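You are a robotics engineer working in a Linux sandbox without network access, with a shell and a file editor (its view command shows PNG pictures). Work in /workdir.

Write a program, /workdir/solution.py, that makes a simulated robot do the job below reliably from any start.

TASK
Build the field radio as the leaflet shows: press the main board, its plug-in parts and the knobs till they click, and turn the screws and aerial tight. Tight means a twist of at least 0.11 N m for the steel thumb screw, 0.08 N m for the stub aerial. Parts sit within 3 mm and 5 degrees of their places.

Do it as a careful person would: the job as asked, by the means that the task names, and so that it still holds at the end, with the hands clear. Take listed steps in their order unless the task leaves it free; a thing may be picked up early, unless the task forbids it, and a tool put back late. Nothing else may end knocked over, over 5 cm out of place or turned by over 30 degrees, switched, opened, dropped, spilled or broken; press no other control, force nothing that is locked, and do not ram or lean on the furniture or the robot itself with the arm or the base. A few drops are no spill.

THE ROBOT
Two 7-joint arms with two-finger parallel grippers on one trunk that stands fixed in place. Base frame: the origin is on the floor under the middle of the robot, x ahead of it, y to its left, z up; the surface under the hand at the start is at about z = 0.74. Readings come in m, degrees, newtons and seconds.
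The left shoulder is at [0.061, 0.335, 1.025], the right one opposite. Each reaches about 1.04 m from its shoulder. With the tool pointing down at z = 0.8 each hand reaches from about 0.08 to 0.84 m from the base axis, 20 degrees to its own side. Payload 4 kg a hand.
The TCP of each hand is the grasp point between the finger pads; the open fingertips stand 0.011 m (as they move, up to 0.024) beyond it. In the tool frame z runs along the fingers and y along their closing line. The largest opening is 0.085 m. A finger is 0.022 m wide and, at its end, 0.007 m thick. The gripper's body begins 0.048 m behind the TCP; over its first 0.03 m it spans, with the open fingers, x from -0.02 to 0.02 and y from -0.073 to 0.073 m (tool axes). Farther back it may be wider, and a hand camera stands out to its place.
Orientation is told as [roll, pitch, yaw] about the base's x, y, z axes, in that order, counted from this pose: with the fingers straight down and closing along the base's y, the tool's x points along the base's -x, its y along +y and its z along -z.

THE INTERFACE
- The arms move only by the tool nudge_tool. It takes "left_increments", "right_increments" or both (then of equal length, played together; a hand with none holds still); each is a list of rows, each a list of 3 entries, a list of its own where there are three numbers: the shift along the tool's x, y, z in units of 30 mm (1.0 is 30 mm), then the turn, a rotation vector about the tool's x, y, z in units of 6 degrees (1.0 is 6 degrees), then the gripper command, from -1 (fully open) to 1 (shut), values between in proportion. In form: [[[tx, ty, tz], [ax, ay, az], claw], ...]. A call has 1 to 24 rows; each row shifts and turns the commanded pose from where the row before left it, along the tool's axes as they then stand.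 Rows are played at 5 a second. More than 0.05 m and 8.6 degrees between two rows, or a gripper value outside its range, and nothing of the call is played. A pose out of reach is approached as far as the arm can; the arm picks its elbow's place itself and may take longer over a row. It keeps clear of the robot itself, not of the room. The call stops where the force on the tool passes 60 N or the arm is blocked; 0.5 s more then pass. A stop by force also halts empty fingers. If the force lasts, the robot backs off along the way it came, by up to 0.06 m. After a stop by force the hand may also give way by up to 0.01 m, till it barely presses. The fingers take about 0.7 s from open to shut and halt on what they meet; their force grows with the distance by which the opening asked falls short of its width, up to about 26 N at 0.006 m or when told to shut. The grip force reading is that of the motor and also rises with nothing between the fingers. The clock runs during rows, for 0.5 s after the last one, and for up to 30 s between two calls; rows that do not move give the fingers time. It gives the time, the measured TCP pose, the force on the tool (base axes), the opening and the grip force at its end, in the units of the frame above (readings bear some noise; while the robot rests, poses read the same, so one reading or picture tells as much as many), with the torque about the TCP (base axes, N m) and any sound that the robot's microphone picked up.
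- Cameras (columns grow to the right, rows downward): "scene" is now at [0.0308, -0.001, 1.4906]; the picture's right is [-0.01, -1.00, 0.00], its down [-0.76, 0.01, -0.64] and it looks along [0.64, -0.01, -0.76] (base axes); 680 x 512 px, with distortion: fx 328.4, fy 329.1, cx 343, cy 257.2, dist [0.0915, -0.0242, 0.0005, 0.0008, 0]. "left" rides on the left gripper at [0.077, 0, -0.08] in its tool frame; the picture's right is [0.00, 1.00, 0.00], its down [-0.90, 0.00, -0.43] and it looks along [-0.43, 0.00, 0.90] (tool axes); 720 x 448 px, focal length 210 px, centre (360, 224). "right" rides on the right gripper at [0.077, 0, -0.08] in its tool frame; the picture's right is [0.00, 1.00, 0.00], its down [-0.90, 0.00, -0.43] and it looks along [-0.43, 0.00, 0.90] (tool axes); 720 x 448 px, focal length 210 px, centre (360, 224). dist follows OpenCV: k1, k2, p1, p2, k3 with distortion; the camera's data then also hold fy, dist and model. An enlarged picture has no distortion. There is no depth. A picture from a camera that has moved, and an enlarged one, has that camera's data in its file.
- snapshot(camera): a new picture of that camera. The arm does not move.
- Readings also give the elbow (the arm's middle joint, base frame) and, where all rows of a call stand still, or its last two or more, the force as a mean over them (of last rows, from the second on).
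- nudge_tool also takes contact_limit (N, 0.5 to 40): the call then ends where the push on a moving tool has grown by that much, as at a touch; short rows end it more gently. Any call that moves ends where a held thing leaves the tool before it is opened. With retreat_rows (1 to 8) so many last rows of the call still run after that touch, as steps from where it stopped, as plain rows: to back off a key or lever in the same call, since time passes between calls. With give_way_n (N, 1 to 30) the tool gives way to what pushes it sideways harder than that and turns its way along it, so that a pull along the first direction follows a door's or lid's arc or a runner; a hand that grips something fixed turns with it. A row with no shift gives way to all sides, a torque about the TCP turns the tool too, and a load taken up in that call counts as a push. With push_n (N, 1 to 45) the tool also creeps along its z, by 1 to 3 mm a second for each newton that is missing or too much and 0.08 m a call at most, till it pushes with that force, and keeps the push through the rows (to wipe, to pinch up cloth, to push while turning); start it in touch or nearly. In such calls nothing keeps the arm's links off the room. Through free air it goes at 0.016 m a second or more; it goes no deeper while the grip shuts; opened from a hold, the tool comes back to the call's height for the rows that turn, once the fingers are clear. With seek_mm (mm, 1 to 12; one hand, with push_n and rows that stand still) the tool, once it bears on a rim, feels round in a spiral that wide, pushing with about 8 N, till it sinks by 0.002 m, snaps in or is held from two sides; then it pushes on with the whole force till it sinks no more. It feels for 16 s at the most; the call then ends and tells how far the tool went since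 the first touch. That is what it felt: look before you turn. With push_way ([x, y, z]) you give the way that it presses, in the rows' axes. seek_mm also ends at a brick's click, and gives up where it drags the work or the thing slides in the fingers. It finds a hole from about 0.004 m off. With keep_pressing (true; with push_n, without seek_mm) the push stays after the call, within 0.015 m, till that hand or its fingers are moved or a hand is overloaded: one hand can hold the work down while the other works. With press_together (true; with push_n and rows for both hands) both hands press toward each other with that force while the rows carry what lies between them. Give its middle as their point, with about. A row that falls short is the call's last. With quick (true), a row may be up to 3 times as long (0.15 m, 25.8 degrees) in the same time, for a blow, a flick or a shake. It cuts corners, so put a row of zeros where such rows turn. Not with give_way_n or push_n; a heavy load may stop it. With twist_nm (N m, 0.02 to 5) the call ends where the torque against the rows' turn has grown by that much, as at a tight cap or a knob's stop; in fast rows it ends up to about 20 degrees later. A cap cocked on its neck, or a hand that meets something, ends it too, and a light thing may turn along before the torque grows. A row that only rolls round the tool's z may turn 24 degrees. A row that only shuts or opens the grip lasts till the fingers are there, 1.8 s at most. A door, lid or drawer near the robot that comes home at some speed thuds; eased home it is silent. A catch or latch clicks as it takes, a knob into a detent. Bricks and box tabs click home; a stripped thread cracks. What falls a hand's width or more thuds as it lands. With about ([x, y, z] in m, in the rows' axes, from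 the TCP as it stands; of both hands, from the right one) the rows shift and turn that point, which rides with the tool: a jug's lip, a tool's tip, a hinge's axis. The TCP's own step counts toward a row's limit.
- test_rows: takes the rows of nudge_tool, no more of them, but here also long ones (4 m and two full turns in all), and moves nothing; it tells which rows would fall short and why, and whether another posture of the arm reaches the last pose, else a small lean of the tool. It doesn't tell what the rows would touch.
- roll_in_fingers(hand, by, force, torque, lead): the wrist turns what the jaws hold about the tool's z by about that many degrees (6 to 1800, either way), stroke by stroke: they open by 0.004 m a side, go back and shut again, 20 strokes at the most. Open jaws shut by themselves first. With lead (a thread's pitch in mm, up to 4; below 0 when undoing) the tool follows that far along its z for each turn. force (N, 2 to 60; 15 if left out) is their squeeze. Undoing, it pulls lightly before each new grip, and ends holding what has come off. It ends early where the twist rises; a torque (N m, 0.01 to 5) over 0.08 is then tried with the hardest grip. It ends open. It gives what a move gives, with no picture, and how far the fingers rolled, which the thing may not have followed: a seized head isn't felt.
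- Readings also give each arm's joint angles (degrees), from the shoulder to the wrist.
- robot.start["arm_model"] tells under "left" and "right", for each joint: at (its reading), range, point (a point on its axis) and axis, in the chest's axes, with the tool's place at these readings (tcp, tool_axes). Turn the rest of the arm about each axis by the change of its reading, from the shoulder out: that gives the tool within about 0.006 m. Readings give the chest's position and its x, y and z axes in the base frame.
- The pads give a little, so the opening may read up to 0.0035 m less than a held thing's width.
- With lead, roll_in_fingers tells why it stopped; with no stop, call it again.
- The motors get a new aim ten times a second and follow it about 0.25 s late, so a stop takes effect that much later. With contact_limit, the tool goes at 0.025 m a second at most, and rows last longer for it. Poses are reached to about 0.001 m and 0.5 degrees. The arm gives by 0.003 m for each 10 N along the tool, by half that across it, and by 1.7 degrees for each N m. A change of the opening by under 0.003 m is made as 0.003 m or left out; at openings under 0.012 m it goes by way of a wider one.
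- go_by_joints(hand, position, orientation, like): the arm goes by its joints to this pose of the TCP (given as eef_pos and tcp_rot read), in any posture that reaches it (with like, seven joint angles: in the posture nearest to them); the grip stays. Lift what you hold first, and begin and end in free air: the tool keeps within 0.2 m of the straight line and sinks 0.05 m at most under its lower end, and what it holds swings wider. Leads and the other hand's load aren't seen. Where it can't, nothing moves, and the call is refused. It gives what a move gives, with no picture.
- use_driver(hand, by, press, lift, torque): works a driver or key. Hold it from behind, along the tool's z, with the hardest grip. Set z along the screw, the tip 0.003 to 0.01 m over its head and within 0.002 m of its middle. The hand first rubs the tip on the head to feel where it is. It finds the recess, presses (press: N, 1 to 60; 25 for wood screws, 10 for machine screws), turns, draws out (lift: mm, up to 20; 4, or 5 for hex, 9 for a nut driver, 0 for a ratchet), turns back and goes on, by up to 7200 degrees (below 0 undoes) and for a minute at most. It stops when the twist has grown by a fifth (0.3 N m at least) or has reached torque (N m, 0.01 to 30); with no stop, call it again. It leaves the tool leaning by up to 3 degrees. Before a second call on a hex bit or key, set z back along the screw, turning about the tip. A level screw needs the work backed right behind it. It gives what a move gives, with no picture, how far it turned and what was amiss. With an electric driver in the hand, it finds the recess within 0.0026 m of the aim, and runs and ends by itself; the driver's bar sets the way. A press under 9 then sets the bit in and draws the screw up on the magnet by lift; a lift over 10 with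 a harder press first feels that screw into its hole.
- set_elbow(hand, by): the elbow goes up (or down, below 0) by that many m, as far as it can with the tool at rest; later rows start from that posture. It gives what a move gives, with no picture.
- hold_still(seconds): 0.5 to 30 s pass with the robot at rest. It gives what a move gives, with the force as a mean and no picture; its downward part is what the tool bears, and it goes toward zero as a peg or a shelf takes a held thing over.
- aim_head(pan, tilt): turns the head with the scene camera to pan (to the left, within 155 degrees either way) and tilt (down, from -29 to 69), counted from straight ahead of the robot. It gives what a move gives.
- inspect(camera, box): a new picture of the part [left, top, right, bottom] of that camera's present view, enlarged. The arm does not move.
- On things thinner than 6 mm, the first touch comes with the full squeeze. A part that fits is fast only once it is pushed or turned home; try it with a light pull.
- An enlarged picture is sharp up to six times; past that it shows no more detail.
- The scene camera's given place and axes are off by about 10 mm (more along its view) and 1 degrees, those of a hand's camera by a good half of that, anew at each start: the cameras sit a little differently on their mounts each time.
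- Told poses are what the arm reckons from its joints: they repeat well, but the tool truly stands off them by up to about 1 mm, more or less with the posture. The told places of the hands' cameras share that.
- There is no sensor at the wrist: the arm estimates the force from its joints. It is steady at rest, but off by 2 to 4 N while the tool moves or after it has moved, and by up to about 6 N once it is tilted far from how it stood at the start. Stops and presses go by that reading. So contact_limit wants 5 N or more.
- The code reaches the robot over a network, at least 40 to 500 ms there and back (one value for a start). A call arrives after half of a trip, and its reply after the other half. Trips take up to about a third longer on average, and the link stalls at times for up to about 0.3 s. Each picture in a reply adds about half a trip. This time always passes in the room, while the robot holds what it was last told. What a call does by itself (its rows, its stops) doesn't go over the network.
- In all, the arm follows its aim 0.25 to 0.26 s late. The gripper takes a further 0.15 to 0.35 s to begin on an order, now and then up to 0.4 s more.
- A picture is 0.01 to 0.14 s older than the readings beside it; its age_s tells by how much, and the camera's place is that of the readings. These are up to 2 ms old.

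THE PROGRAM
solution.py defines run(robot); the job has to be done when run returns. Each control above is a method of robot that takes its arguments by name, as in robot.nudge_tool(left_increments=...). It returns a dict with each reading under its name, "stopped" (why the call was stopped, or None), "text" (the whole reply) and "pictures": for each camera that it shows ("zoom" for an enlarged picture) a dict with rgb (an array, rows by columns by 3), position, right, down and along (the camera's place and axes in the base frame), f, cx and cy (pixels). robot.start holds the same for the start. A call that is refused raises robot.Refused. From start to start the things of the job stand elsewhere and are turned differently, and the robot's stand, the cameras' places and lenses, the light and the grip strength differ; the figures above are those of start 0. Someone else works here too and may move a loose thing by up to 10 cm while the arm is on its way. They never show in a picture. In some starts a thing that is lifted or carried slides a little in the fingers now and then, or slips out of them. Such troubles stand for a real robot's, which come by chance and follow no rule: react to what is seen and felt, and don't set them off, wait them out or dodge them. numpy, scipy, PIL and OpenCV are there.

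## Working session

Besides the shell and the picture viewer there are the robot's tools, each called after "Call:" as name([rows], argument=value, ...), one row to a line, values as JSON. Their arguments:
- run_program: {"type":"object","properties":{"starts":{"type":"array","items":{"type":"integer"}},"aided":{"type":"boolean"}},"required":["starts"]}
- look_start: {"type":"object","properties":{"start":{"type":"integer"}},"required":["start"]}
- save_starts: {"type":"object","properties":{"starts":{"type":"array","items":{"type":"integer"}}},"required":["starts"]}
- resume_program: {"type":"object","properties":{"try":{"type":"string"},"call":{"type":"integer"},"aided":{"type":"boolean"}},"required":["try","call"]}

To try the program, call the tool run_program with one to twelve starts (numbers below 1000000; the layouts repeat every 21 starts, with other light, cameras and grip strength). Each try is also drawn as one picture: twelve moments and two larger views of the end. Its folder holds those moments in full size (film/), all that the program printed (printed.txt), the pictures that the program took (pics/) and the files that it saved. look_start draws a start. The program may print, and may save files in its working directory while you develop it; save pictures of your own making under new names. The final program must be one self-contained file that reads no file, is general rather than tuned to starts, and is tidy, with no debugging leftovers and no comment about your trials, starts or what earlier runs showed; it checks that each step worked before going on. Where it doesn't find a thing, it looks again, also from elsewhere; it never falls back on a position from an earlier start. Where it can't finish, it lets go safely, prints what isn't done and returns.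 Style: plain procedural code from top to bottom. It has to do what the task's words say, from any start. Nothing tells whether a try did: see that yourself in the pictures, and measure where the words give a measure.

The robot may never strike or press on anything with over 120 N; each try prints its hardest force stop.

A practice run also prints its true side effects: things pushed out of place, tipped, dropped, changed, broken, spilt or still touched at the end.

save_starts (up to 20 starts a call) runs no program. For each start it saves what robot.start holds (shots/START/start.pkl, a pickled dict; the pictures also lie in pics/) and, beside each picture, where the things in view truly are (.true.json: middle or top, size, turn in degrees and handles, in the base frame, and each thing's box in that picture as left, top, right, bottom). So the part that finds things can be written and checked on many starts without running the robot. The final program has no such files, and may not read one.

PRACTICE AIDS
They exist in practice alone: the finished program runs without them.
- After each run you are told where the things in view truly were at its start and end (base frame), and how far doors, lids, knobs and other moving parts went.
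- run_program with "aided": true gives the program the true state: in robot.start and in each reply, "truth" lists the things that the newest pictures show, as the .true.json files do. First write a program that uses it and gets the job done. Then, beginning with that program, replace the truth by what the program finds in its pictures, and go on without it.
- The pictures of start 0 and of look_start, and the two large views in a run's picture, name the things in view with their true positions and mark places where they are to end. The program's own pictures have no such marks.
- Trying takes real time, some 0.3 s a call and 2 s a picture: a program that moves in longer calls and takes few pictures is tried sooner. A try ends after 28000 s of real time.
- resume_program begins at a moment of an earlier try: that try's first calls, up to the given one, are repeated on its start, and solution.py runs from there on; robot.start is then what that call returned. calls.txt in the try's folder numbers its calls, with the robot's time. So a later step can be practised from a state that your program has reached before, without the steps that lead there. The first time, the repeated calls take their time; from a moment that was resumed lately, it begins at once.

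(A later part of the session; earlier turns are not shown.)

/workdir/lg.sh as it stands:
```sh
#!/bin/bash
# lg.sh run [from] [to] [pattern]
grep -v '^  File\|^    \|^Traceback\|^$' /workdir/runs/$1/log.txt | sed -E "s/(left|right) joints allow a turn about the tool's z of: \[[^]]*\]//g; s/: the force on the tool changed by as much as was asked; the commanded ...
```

```bash
cd /workdir && ls runs/012_start13 runs/012_start13/film | head -80; W=200 ./lg.sh 012_start13 | head -150
```

```text
runs/012_start13:
calls.txt
ck_0069.pkl
ck_0095.pkl
ck_0105.pkl
ck_0187.pkl
ck_0201.pkl
film
film.png
k
log.txt
pics
printed.txt
solution.py
texts.txt

runs/012_start13/film:
00_0s.png
01_26s.png
02_44s.png
03_67s.png
04_117s.png
05_141s.png
06_160s.png
07_191s.png
08_226s.png
09_277s.png
10_443s.png
11_507s.png
[69 86s] [(case, [703, 69, 777], 0), (lid, [769, 354, 787], 497), (bar, [566, -205, 756], 391), (battery, [534, 197, 763], 234), (processor, [518, -329, 760], 213), (display, [800, 6, 761], 193), (tun
[69 86s] CHECKPOINT survey cpu 53
[69 86s] route lid 1.0 [(left, [769, 354, 766], 0), (left, [703, 69, 783], 0)]
[77 128s] close lid 960 [4.8 1.5]
[77 128s] route lid 2.0 [(left, [773, 353, 765], 1), (left, [703, 69, 783], 0)]
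[81 134s] {contact_limit: 10} z 831.9 F [-0.9 0.2 0. ] w 25.6 | 
[82 135s] pick lid left short -1.0 width 12.2 13.2 lean 1.0
[84 137s] held lid [0.2 0.17 0.18 0.22 0.22] [ 0.3 -0.1 -0.4 0.4 0.1 0. ]
[84 137s] route lid 0.0 [(left, [0, 0, 0], 0), (left, [703, 69, 783], 1)]
[90 141s] radio case 140 0.91 [ 6.3 2.2 2.3 0.1 -1.6 1.1]
[93 144s] radio case 104 0.76 [ 2.3 0. -3.4 0. 1. 0. ]
[94 144s] held lid [0.21 0.27 0.3 0.24 0.18] [-0.3 0. 4.1 -0.9 -1.5 -0.5]
[95 147s] CHECKPOINT lid lined up left cpu 57
[95 147s] home [720.59 77.51 831.94] lean 1.75 base [711.47 71.46 750.19]
[96 147s] TRUTH [(radio lid, [712, 68, 819], -89, 1)]
[97 149s] {contact_limit: 6} z 848.7 F [-1.3 0.5 -3.5] w 12.7 | stopped in row 3 (left hand)
[97 149s] SHORT 16.06
[98 151s] {push_n: 10} z 848.0 F [-1.8 0.5 -2.8] w 12.7 | 
[98 151s] SHORT 14.06
[99 154s] {push_n: 18} z 846.0 F [-0.2 0.5 6.9] w 13.2 | 
[99 154s] SHORT 8.76
[100 156s] {push_n: 26} z 840.7 F [-0.8 1.4 15.7] w 14.4 | 
[100 156s] SHORT 8.76
[101 158s] {push_n: 34} z 840.7 F [-5.4 3.1 23.8] w 14.4 | 
[101 158s] SHORT -0.73
[105 162s] TRUTH [(radio lid, [715, 68, 811], -90, 8)]
[105 162s] CHECKPOINT lid done cpu 57
[105 162s] route screw 15.5 [(right, [603, -113, 759], 25), (right, [551, -28, 761], 20), (right, [551, -28, 761], 40), (right, [566, -235, 753], 50), (right, [566, -235, 753], 1), (right, [663, -29, 
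[113 177s] close screw 134 [5.3 2.9]
[113 177s] route screw 13.9 [(right, [600, -110, 762], 9), (right, [551, -28, 761], 0), (right, [551, -28, 761], 40), (right, [566, -235, 753], 50), (right, [566, -235, 753], 1), (right, [663, -29, 78
[117 186s] {contact_limit: 10} z 803.9 F [-1.9 0.3 -0.4] w 34.3 | 
[118 187s] pick screw right short -0.1 width 20 19.2 lean 9.0
[120 189s] held screw [0.3 0.59 0.56 0.34 0.36] [-2.5 -0.6 5.3 -5.1 -1.3 -3.6]
[120 189s] route screw 12.3 [(right, [0, 0, 0], 89), (right, [551, -28, 761], 5), (right, [551, -28, 761], 40), (right, [566, -235, 753], 50), (right, [566, -235, 753], 1), (right, [663, -29, 780], 0)
[123 193s] held screw [0.61 0.68 0.64 0.53 0.59] [ 0.6 -0.2 -2.4 5. 4.6 4.5]
[127 197s] {contact_limit: 5} z 804.2 F [-1.5 -0.1 0.1] w 19.2 | 
[127 197s] set down, short 1.4
[129 200s] route screw 8.5 [(right, [551, -27, 761], 40), (right, [566, -235, 753], 50), (right, [566, -235, 753], 1), (right, [663, -29, 780], 0)]
[135 207s] close screw 122 [1.2 9.2]
[135 207s] route screw 8.5 [(right, [551, -27, 762], 39), (right, [566, -235, 753], 50), (right, [566, -235, 753], 1), (right, [663, -29, 780], 0)]
[139 214s] {contact_limit: 10} z 797.5 F [0.6 2.1 0.8] w 34.3 | 
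[140 215s] pick screw right short 0.7 width 20 19.59 lean 39.0
[142 216s] held screw [0.69 0.54 0.44 0.64 0.69] [ 0.4 -0.1 0.1 0.2 1.2 -0.1]
[142 216s] route screw 6.7 [(right, [0, 0, 0], 51), (right, [566, -235, 753], 51), (right, [566, -235, 753], 1), (right, [663, -29, 780], 0)]
[148 223s] bar 276 [-0.6 -1. -0.8 -1.1 0.7 -0.6]
[151 226s] bar 225 [-0.5 1.4 1.3 0.6 -0.6 0.4]
[152 226s] held screw [0.43 0.49 0.53 0.61 0.55] [ 6.1 -0.1 -6.6 4.7 5.8 5.2]
[154 230s] {contact_limit: 6} z 800.7 F [-2.8 0.4 -1.7] w 19.6 | stopped in row 4 (right hand)
[154 230s] in bar, short 8.6
[155 247s] {push_n: 8, seek_mm: 3} z 795.1 F [-3. 0.2 0.2] w 19.6 | the right tool went since the first touch: [-0.00, -0.00, -0.00]
[157 250s] route screw 0.1 [(right, [565, -236, 760], 1), (right, [663, -29, 780], 0)]
[163 256s] close screw 93 [17.8 64.6]
[163 256s] route screw 4.8 [(right, [564, -254, 764], 55), (right, [663, -29, 780], 10)]
[169 264s] close screw 95 [3.5 9.7]
[169 264s] route screw 4.0 [(right, [564, -257, 765], 57), (right, [663, -29, 780], 10)]
[173 271s] {contact_limit: 10} z 804.2 F [-2.3 0. -0.1] w 34.0 | 
[174 272s] pick screw right short 0.4 width 20 19.59 lean 57.0
[176 274s] held screw [0.41 0.43 0.45 0.43 0.42] [ 0. 0.1 0. 1.3 0.9 -0.2]
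[176 274s] route screw 0.1 [(right, [0, 0, 0], 11), (right, [663, -29, 780], 11)]
[182 279s] radio lid 317 0.36 [-0.8 -3.4 10.8 -0.4 0.8 -3. ]
[185 282s] radio lid 289 0.36 [ 0. -0.1 0.1 0.1 0.9 -0.1]
[186 282s] held screw [0.43 0.64 0.71 0.56 0.59] [-1.5 1. 0.2 -3.1 0.1 -5.4]
[187 285s] CHECKPOINT screw lined up right cpu 74
[187 285s] home [663.25 -35.41 831.21] lean 11.37 base [710.49 68.11 793.13]
[188 285s] TRUTH [(steel thumb screw, [656, -241, 762], 87, 90)]
[189 286s] {contact_limit: 6} z 844.9 F [-0.6 0.1 -0.3] w 19.6 | 
[189 286s] SHORT 1.49
[190 289s] {push_n: 5} z 832.7 F [-0.6 -0.7 2.3] w 19.6 | 
[190 289s] SHORT -3.10
[191 289s] TRUTH [(steel thumb screw, [656, -241, 762], 87, 90)]
[192 350s] roll_in_fingers {hand: right, by: 1080, torque: 0.15, lead: 1.0} z 828.1 F [-0.6 -0.4 3.2] w 19.6 | fingers rolled: 810.0 strokes: 6
[192 350s] SHORT 4.79
[193 350s] TRUTH [(steel thumb screw, [656, -241, 762], 87, 90)]
[194 421s] roll_in_fingers {hand: right, by: 1080, torque: 0.15, lead: 1.0} z 836.0 F [-0.8 0.4 0.6] w 29.5 | fingers rolled: 720.0 strokes: 5 stopped: the grip shut on nothing
[194 421s] SHORT 13.69
[195 421s] TRUTH [(steel thumb screw, [656, -241, 762], 87, 90)]
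[196 424s] roll_in_fingers {hand: right, by: 1080, torque: 0.15, lead: 1.0} z 844.9 F [0. 0.2 0.3] w 0.0 | fingers rolled: 0.0 strokes: 0 stopped: the jaws are shut, and hold nothing
[196 424s] SHORT 13.69
[197 424s] TRUTH [(steel thumb screw, [656, -241, 762], 87, 90)]
[201 427s] TRUTH [(steel thumb screw, [656, -241, 762], 87, 90)]
[201 427s] CHECKPOINT screw done cpu 75
[201 427s] route screw 12.7 [(right, [648, -244, 762], 8), (right, [540, -46, 761], 0), (right, [540, -46, 761], 40), (right, [565, -115, 753], 51), (left, [565, -115, 753], 1), (left, [664, 170, 791]
[207 433s] close screw 122 [6.1 1. ]
[207 433s] route screw 12.7 [(right, [643, -241, 761], 9), (right, [540, -46, 761], 0), (right, [540, -46, 761], 40), (right, [565, -115, 753], 51), (left, [565, -115, 753], 1), (left, [664, 170, 791]
[211 440s] {contact_limit: 10} z 799.5 F [-1.5 1.5 0.4] w 33.6 | 
[212 442s] pick screw right short 0.7 width 20 19.90 lean 9.0
[214 443s] held screw [0.58 0.65 0.52 0.81 0.77] [-0.9 -0.2 3.4 -5. -2.6 1.6]
[214 443s] route screw 12.4 [(right, [0, 0, 0], 93), (right, [529, -28, 761], 6), (right, [529, -28, 761], 40), (right, [565, -115, 753], 51), (left, [565, -115, 753], 1), (left, [664, 170, 791], 1)]
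[217 446s] held screw [0.75 0.59 0.5 0.72 0.69] [-0.4 0.4 -0.2 0.1 0.2 -0.2]
[221 451s] {contact_limit: 5} z 801.3 F [-1.3 -0.6 -0.5] w 19.9 | 
[221 451s] set down, short 0.2
[223 454s] route screw 9.0 [(right, [530, -27, 759], 30), (right, [565, -115, 753], 60), (left, [565, -115, 753], 1), (left, [664, 170, 791], 1)]
[229 461s] close screw 89 [3.9 8.7]
[229 461s] route screw 9.9 [(right, [530, -30, 762], 43), (right, [565, -115, 753], 51), (left, [565, -115, 753], 1), (left, [664, 170, 791], 1)]
[233 468s] {contact_limit: 10} z 797.8 F [-1. 0.1 0.6] w 34.0 | 
[234 470s] pick screw right short 0.7 width 20 19.90 lean 43.0
[236 471s] held screw [0.62 0.27 0.28 0.37 0.39] [-0.1 0. -0. -0.1 0.2 -0.1]
[236 471s] route screw 6.6 [(right, [0, 0, 0], 50), (right, [565, -115, 753], 50), (left, [565, -115, 753], 1), (left, [664, 170, 791], 1)]
[242 478s] bar 204 [-4.8 1.6 2.1 -0.2 0.9 -0.5]
[245 480s] bar 155 [-0. 0.1 -0. 0.1 0.1 0. ]
[246 480s] held screw [0.76 0.96 0.76 0.87 0.53] [-3.6 0.2 2.9 -5. -3.6 5. ]
[248 484s] {contact_limit: 6} z 804.6 F [ 1.1 2.2 -0.3] w 19.9 | 
[248 484s] in bar, short -0.1
[250 487s] route screw 0.1 [(left, [562, -113, 755], 0), (left, [664, 170, 791], 1)]
[258 498s] close screw 101 [ 6.9 67.7]
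[258 498s] route screw 0.2 [(left, [565, -110, 760], 2), (left, [764, 166, 789], 4)]
[262 503s] {contact_limit: 10} z 815.7 F [-2.1 0.9 1.1] w 33.6 | 
[263 505s] pick screw left short -0.3 width 20 20.40 lean 2.0
[265 507s] held screw [0.22 0.41 0.25 0.35 0.31] [ 4.5 0.1 -2.9 1.3 14.9 4.9]
[265 507s] FAILED screw Traceback (most recent call last):
<run_path>.Trouble: there is no way to bring the screw to its place
```

View /workdir/start0/pics/000_scene.png

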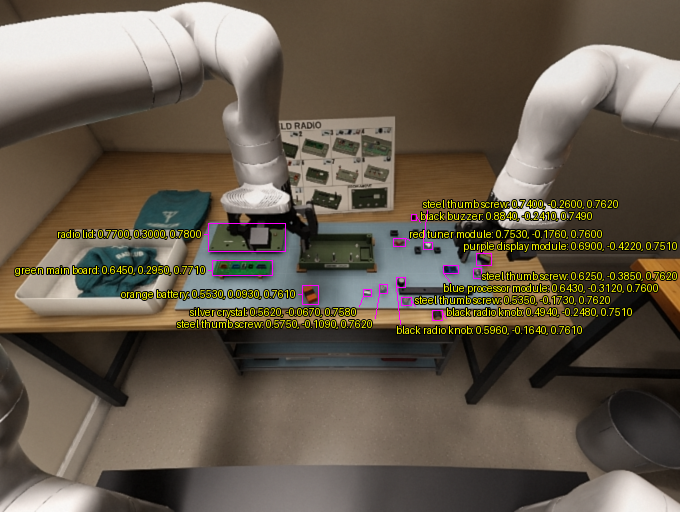

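```bash
cd /workdir && W=170 ./lg.sh 012_start4 0 9999 'push_n|SHORT|home|FAILED|TRUTH|Trouble|limit: 6' | head -120
```

```text
[95 147s] home [714.86 74.97 788.48] lean 0.54 base [704.38 68.36 752.99]
[96 147s] TRUTH [(green main board, [715, 82, 775], -90, 0)]
[97 149s] {contact_limit: 6} z 797.9 F [ 0.2 -1.9 0. ] w 17.7 | stopped in row 3 (left hand)
[97 149s] SHORT 2.72
[98 151s] {push_n: 10} z 791.2 F [ 0.7 -0.6 1.7] w 17.7 | 
[98 151s] SHORT 2.62
[99 153s] {push_n: 18} z 791.1 F [-0.1 0.1 9.5] w 17.7 | heard: snap
[99 153s] SHORT 1.22
[100 156s] {push_n: 26} z 789.7 F [-4.9 2. 17.6] w 17.7 | 
[100 156s] SHORT 1.12
[101 158s] {push_n: 34} z 789.6 F [-7.8 2.2 24.7] w 17.7 | 
[101 158s] SHORT -0.27
[105 162s] TRUTH [(green main board, [716, 81, 767], -90, 0)]
[158 248s] home [712.76 24.82 797.97] lean 1.20 base [716. 80.97 763.55]
[159 248s] TRUTH [(purple display module, [715, 25, 786], 90, 2)]
[160 250s] {contact_limit: 6} z 810.0 F [ 1.2 -1. -0.8] w 34.0 | stopped in row 4 (left hand)
[160 250s] SHORT 7.23
[161 253s] {push_n: 10} z 805.2 F [0.1 0.8 0.4] w 34.0 | 
[161 253s] SHORT 6.73
[162 255s] {push_n: 18} z 804.7 F [-1.4 2.4 8.8] w 34.0 | 
[162 255s] SHORT 6.73
[163 258s] {push_n: 26} z 804.7 F [-5.8 4.5 18.8] w 34.0 | 
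[163 258s] SHORT 6.73
[164 260s] {push_n: 34} z 804.7 F [-9. 6. 26.1] w 34.0 | 
[164 260s] SHORT 6.53
[168 264s] TRUTH [(purple display module, [715, 23, 783], 92, 15)]
[168 264s] FAILED processor Traceback (most recent call last):
<run_path>.Trouble: there is no way to bring the processor to its place
[223 359s] home [719. 131.57 799.05] lean 3.67 base [715.57 80.37 762.99]
[224 359s] TRUTH [(red tuner module, [717, 133, 785], -90, 1)]
[225 361s] {contact_limit: 6} z 811.0 F [0.2 0. 0.4] w 15.2 | stopped in row 3 (left hand)
[225 361s] SHORT 5.14
[226 364s] {push_n: 10} z 804.2 F [-0.3 -0.4 -0.7] w 15.2 | 
[226 364s] SHORT 4.94
[227 366s] {push_n: 18} z 804.0 F [-4.6 1. 9.8] w 15.2 | heard: snap
[227 366s] SHORT -0.65
[228 368s] {push_n: 26} z 798.4 F [-7.1 1.2 18.4] w 15.2 | 
[228 368s] SHORT -0.95
[229 371s] {push_n: 34} z 798.1 F [-10.3 2.3 25.9] w 15.2 | 
[229 371s] SHORT -1.45
[233 375s] TRUTH [(red tuner module, [716, 133, 773], -90, 1)]
[233 375s] FAILED buzzer Traceback (most recent call last):
<run_path>.Trouble: there is no way to bring the buzzer to its place
[233 375s] FAILED crystal Traceback (most recent call last):
<run_path>.Trouble: there is no way to bring the crystal to its place
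[303 482s] home [708.04 -18.23 785.55] lean 5.31 base [708.92 67.42 753.01]
[304 482s] TRUTH [(orange battery, [710, -21, 787], 87, 7)]
[308 487s] {contact_limit: 6} z 807.3 F [ 3. -6.3 27.3] w 48.8 | stopped in row 5 (right hand)
[308 487s] SHORT 16.55
[309 489s] {push_n: 10} z 802.1 F [-1.6 2. 0.8] w 50.3 | 
[309 489s] SHORT 16.35
[310 491s] {push_n: 18} z 801.9 F [-1.9 1.5 10. ] w 50.3 | 
[310 491s] SHORT 16.25
[311 494s] {push_n: 26} z 801.8 F [-1.5 0.8 17.3] w 50.3 | 
[311 494s] SHORT 15.85
[312 496s] {push_n: 34} z 801.4 F [-3.5 -0.6 25.6] w 50.3 | 
[312 496s] SHORT 15.65
[316 500s] TRUTH [(orange battery, [709, -21, 775], 88, 24)]
[364 558s] home [716.59 132.21 793.16] lean 1.52 base [715.19 80.19 763. ]
[365 558s] TRUTH [(tin shield, [715, 134, 783], 90, 2)]
[366 559s] {contact_limit: 6} z 800.0 F [ 1.1 -0.4 -0.8] w 40.1 | 
[366 559s] SHORT -0.26
[367 562s] {push_n: 10} z 792.9 F [ 2. -0.7 0.3] w 40.1 | 
[367 562s] SHORT -0.86
[368 564s] {push_n: 18} z 792.3 F [-0.9 0.6 9.2] w 40.1 | heard: snap
[368 564s] SHORT -1.96
[369 566s] {push_n: 26} z 791.2 F [-7.8 3.9 19.1] w 40.1 | 
[369 566s] SHORT -2.06
[370 569s] {push_n: 34} z 791.1 F [-8.3 4.4 25.1] w 40.1 | 
[370 569s] SHORT -2.66
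[374 573s] TRUTH [(tin shield, [716, 133, 775], 90, 0)]
```

```bash
cd /workdir && W=170 ./lg.sh 012_start5 0 9999 'push_n|SHORT|home|FAILED|TRUTH|Trouble|limit: 6' | head -100; W=200 ./lg.sh 012_start9 0 9999 'push_n|SHORT|home|FAILED|TRUTH|Trouble|roll_in|limit: 6' | head -90
```

```text
[95 164s] home [714.95 128.12 788.69] lean 0.56 base [704.61 120.98 753.09]
[96 164s] TRUTH [(green main board, [714, 131, 776], -90, 1)]
[97 166s] {contact_limit: 6} z 799.1 F [ 2.2 0. -0.2] w 17.6 | 
[97 166s] SHORT 2.31
[98 169s] {push_n: 10} z 791.0 F [0.2 1.1 4.1] w 17.6 | 
[98 169s] SHORT 2.21
[99 172s] {push_n: 18} z 790.9 F [-1.8 1.9 9.6] w 17.6 | 
[99 172s] SHORT 2.01
[100 174s] {push_n: 26} z 790.7 F [-5.5 2.7 17.4] w 17.6 | heard: snap
[100 174s] SHORT 1.21
[101 176s] {push_n: 34} z 789.9 F [-10. 5. 25.6] w 17.6 | 
[101 176s] SHORT -0.68
[105 180s] TRUTH [(green main board, [716, 131, 767], -90, 0)]
[129 213s] home [717.52 82.36 792.36] lean 30.07 base [716.02 132.68 763.01]
[130 213s] TRUTH [(purple display module, [716, 75, 788], -90, 2)]
[131 216s] {contact_limit: 6} z 804.0 F [ 1.2 0.6 -2. ] w 28.2 | stopped in row 3 (left hand)
[131 216s] SHORT 3.84
[132 218s] {push_n: 10} z 796.2 F [1.1 1.9 0.7] w 28.2 | 
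[132 218s] SHORT 3.44
[133 220s] {push_n: 18} z 795.8 F [-3.5 4.5 10.3] w 28.2 | heard: snap
[133 220s] SHORT -1.85
[134 223s] {push_n: 26} z 790.5 F [-7.8 4.7 17.7] w 28.2 | 
[134 223s] SHORT -2.05
[135 226s] {push_n: 34} z 790.3 F [-11.7 6.8 25.8] w 28.2 | 
[135 226s] SHORT -2.25
[139 230s] TRUTH [(purple display module, [716, 75, 775], -90, 2)]
[145 237s] FAILED processor Traceback (most recent call last):
<run_path>.Trouble: there is no way to bring the processor to its place
[180 291s] FAILED tuner Traceback (most recent call last):
<run_path>.Trouble: the fingers missed the tuner
[292 446s] home [715.36 108.02 797.09] lean 1.12 base [716.03 133.47 762.24]
[293 446s] TRUTH [(black buzzer, [716, 106, 785], -56, 2)]
[294 448s] {contact_limit: 6} z 810.2 F [ 1.3 0.1 -0.5] w 14.7 | stopped in row 4 (left hand)
[294 448s] SHORT 7.81
[295 451s] {push_n: 10} z 804.9 F [ 0.8 1. -0.6] w 14.7 | 
[295 451s] SHORT 7.71
[296 453s] {push_n: 18} z 804.8 F [-2.9 2.4 9.3] w 14.7 | 
[296 453s] SHORT 7.71
[297 456s] {push_n: 26} z 804.8 F [-7. 3.9 18.2] w 14.7 | 
[297 456s] SHORT 7.71
[298 458s] {push_n: 34} z 804.8 F [-10.1 5.2 25.8] w 14.7 | 
[298 458s] SHORT 7.51
[302 462s] TRUTH [(black buzzer, [716, 106, 780], -57, 2)]
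[322 493s] FAILED crystal Traceback (most recent call last):
<run_path>.Trouble: the crystal was not where it had been
[346 528s] home [705.88 39.41 787.4 ] lean 13.83 base [706.35 120.66 752.17]
[347 528s] TRUTH [(orange battery, [707, 31, 775], 90, 2)]
[348 531s] {contact_limit: 6} z 800.8 F [-0.7 -0.2 -0.3] w 48.0 | 
[348 531s] SHORT 3.49
[349 534s] {push_n: 10} z 790.9 F [ 0.7 -0.6 2.7] w 48.0 | 
[349 534s] SHORT 3.19
[350 536s] {push_n: 18} z 790.6 F [-0.9 0.9 9.2] w 48.0 | 
[350 536s] SHORT 2.99
[351 539s] {push_n: 26} z 790.4 F [-3. 1.1 18. ] w 48.0 | 
[351 539s] SHORT 2.69
[352 541s] {push_n: 34} z 790.1 F [-5.8 2.8 25.1] w 48.0 | 
[352 541s] SHORT 2.29
[356 545s] TRUTH [(orange battery, [707, 32, 765], 90, 0)]
[382 585s] home [710.31 183.34 796.24] lean 31.92 base [716.06 131.21 762.62]
[383 585s] TRUTH [(tin shield, [717, 184, 783], -90, 6)]
[384 587s] {contact_limit: 6} z 805.5 F [ 1. -0.6 0.9] w 30.1 | stopped in row 3 (right hand)
[384 587s] SHORT 5.76
[385 589s] {push_n: 10} z 802.0 F [ 1.6 -1.8 0.5] w 30.1 | 
[385 589s] SHORT 2.96
[386 592s] {push_n: 18} z 799.2 F [-1.5 -4.3 9.8] w 30.1 | 
[386 592s] SHORT 2.26
[387 594s] {push_n: 26} z 798.5 F [-6.9 -8.4 18. ] w 30.1 | 
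[387 594s] SHORT 1.96
[388 597s] {push_n: 34} z 798.2 F [-12.1 -12.3 26. ] w 30.1 | 
[388 597s] SHORT 1.26
[392 601s] TRUTH [(tin shield, [716, 181, 788], -90, 4)]
[96 154s] home [712.94 27.4 831.72] lean 9.20 base [703.11 19.61 753.01]
[97 154s] TRUTH [(radio lid, [704, 18, 819], -90, 1)]
[98 156s] {contact_limit: 6} z 847.2 F [ 3.2 0.1 -3. ] w 12.8 | 
[98 156s] SHORT 2.57
[99 159s] {push_n: 10} z 834.3 F [ 1.6 2.2 -0.7] w 12.8 | 
[99 159s] SHORT -0.62
[100 161s] {push_n: 18} z 831.1 F [1.3 2.8 7.5] w 13.1 | 
[100 161s] SHORT -0.72
[101 163s] {push_n: 26} z 831.0 F [-1.8 4.5 15.4] w 13.1 | 
[101 163s] SHORT -0.72
[102 166s] {push_n: 34} z 831.0 F [-5.5 6.4 23.7] w 13.1 | 
[102 166s] SHORT -8.02
[106 170s] TRUTH [(radio lid, [706, 19, 802], -90, 0)]
[134 212s] {contact_limit: 6} z 802.7 F [-2.6 -0.3 -3.2] w 20.0 | 
[160 237s] home [655.43 -79.55 819.24] lean 6.17 base [704.88 17.63 784.62]
[161 237s] TRUTH [(steel thumb screw, [739, -295, 764], 6, 103)]
[162 239s] {contact_limit: 6} z 833.8 F [-1. 1.4 0.5] w 20.0 | stopped in row 4 (right hand)
[162 239s] SHORT 8.66
[163 241s] {push_n: 5} z 827.9 F [-1.7 2. 2.5] w 19.6 | 
[163 241s] SHORT 8.56
[164 241s] TRUTH [(steel thumb screw, [739, -295, 764], 2, 103)]
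[165 303s] roll_in_fingers {hand: right, by: 1080, torque: 0.15, lead: 1.0} z 827.8 F [-1.9 1.4 6. ] w 19.6 | fingers rolled: 840.0 strokes: 6
[165 303s] SHORT 8.06
[166 303s] TRUTH [(steel thumb screw, [739, -296, 764], -24, 103)]
[167 364s] roll_in_fingers {hand: right, by: 1080, torque: 0.15, lead: 1.0} z 827.3 F [-1.9 2. -1. ] w 29.5 | fingers rolled: 750.0 strokes: 5
[167 364s] SHORT 5.76
[168 364s] TRUTH [(steel thumb screw, [739, -296, 764], -24, 103)]
[169 429s] roll_in_fingers {hand: right, by: 1080, torque: 0.15, lead: 1.0} z 825.0 F [-0.9 0.8 1.3] w 29.5 | fingers rolled: 605.0 strokes: 6 stopped: the twist at the wrist rose to the torque asked 
[169 429s] SHORT 5.06
[170 429s] TRUTH [(steel thumb screw, [739, -296, 764], -24, 103)]
[174 432s] TRUTH [(steel thumb screw, [739, -296, 764], -24, 103)]
[210 482s] FAILED screw Traceback (most recent call last):
<run_path>.Trouble: the fingers missed the screw
[236 511s] home [666.46 27.06 818.23] lean 0.21 base [703.83 18.53 785.03]
[237 511s] TRUTH [(black radio knob, [565, -47, 761], -81, 0)]
[238 513s] {contact_limit: 6} z 833.5 F [-1.7 -0.3 0.7] w 21.6 | stopped in row 4 (right hand)
[238 513s] SHORT 9.27
[239 515s] {push_n: 10} z 827.5 F [-2. 1. -2.1] w 21.6 | 
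[239 515s] SHORT 9.57
[240 518s] {push_n: 18} z 827.8 F [-6.1 -3.3 9.8] w 21.6 | 
[240 518s] SHORT 2.07
[241 520s] {push_n: 26} z 820.3 F [-6.2 -1.4 10.2] w 21.6 | heard: snap
[241 520s] SHORT -0.42
[242 522s] {push_n: 34} z 817.8 F [-12. -6.6 25.9] w 21.6 | 
[242 522s] SHORT -3.12
[246 526s] TRUTH [(black radio knob, [565, -47, 761], -81, 0)]
[272 554s] home [710.06 -63.59 846.72] lean 22.26 base [705.25 19.61 785.62]
[273 554s] TRUTH [(stub aerial, [638, -116, 799], -73, 0)]
[274 556s] {contact_limit: 6} z 851.3 F [-1. 2. 0.2] w 0.0 | 
[274 556s] SHORT 0.07
[275 558s] {push_n: 5} z 846.8 F [0.2 0.4 1. ] w 0.0 | 
[275 558s] SHORT -14.32
[276 558s] TRUTH [(stub aerial, [638, -116, 799], -73, 0)]
[277 561s] roll_in_fingers {hand: right, by: 1080, torque: 0.15, lead: 1.0} z 832.4 F [0.8 0. 1.3] w 0.0 | fingers rolled: 0.0 strokes: 0 stopped: the jaws are shut, and hold nothing
[277 561s] SHORT -14.12
[278 561s] TRUTH [(stub aerial, [638, -116, 799], -73, 0)]
[279 564s] roll_in_fingers {hand: right, by: 1080, torque: 0.15, lead: 1.0} z 832.6 F [ 0.8 -0.1 1.2] w 0.0 | fingers rolled: 0.0 strokes: 0 stopped: the jaws are shut, and hold nothing
[279 564s] SHORT -14.12
[280 564s] TRUTH [(stub aerial, [638, -116, 799], -73, 0)]
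[281 566s] roll_in_fingers {hand: right, by: 1080, torque: 0.15, lead: 1.0} z 832.6 F [ 0.7 -0.3 1.2] w 0.0 | fingers rolled: 0.0 strokes: 0 stopped: the jaws are shut, and hold nothing
[281 566s] SHORT -14.12
[282 566s] TRUTH [(stub aerial, [638, -116, 799], -73, 0)]
[286 569s] TRUTH [(stub aerial, [638, -116, 799], -73, 0)]
```

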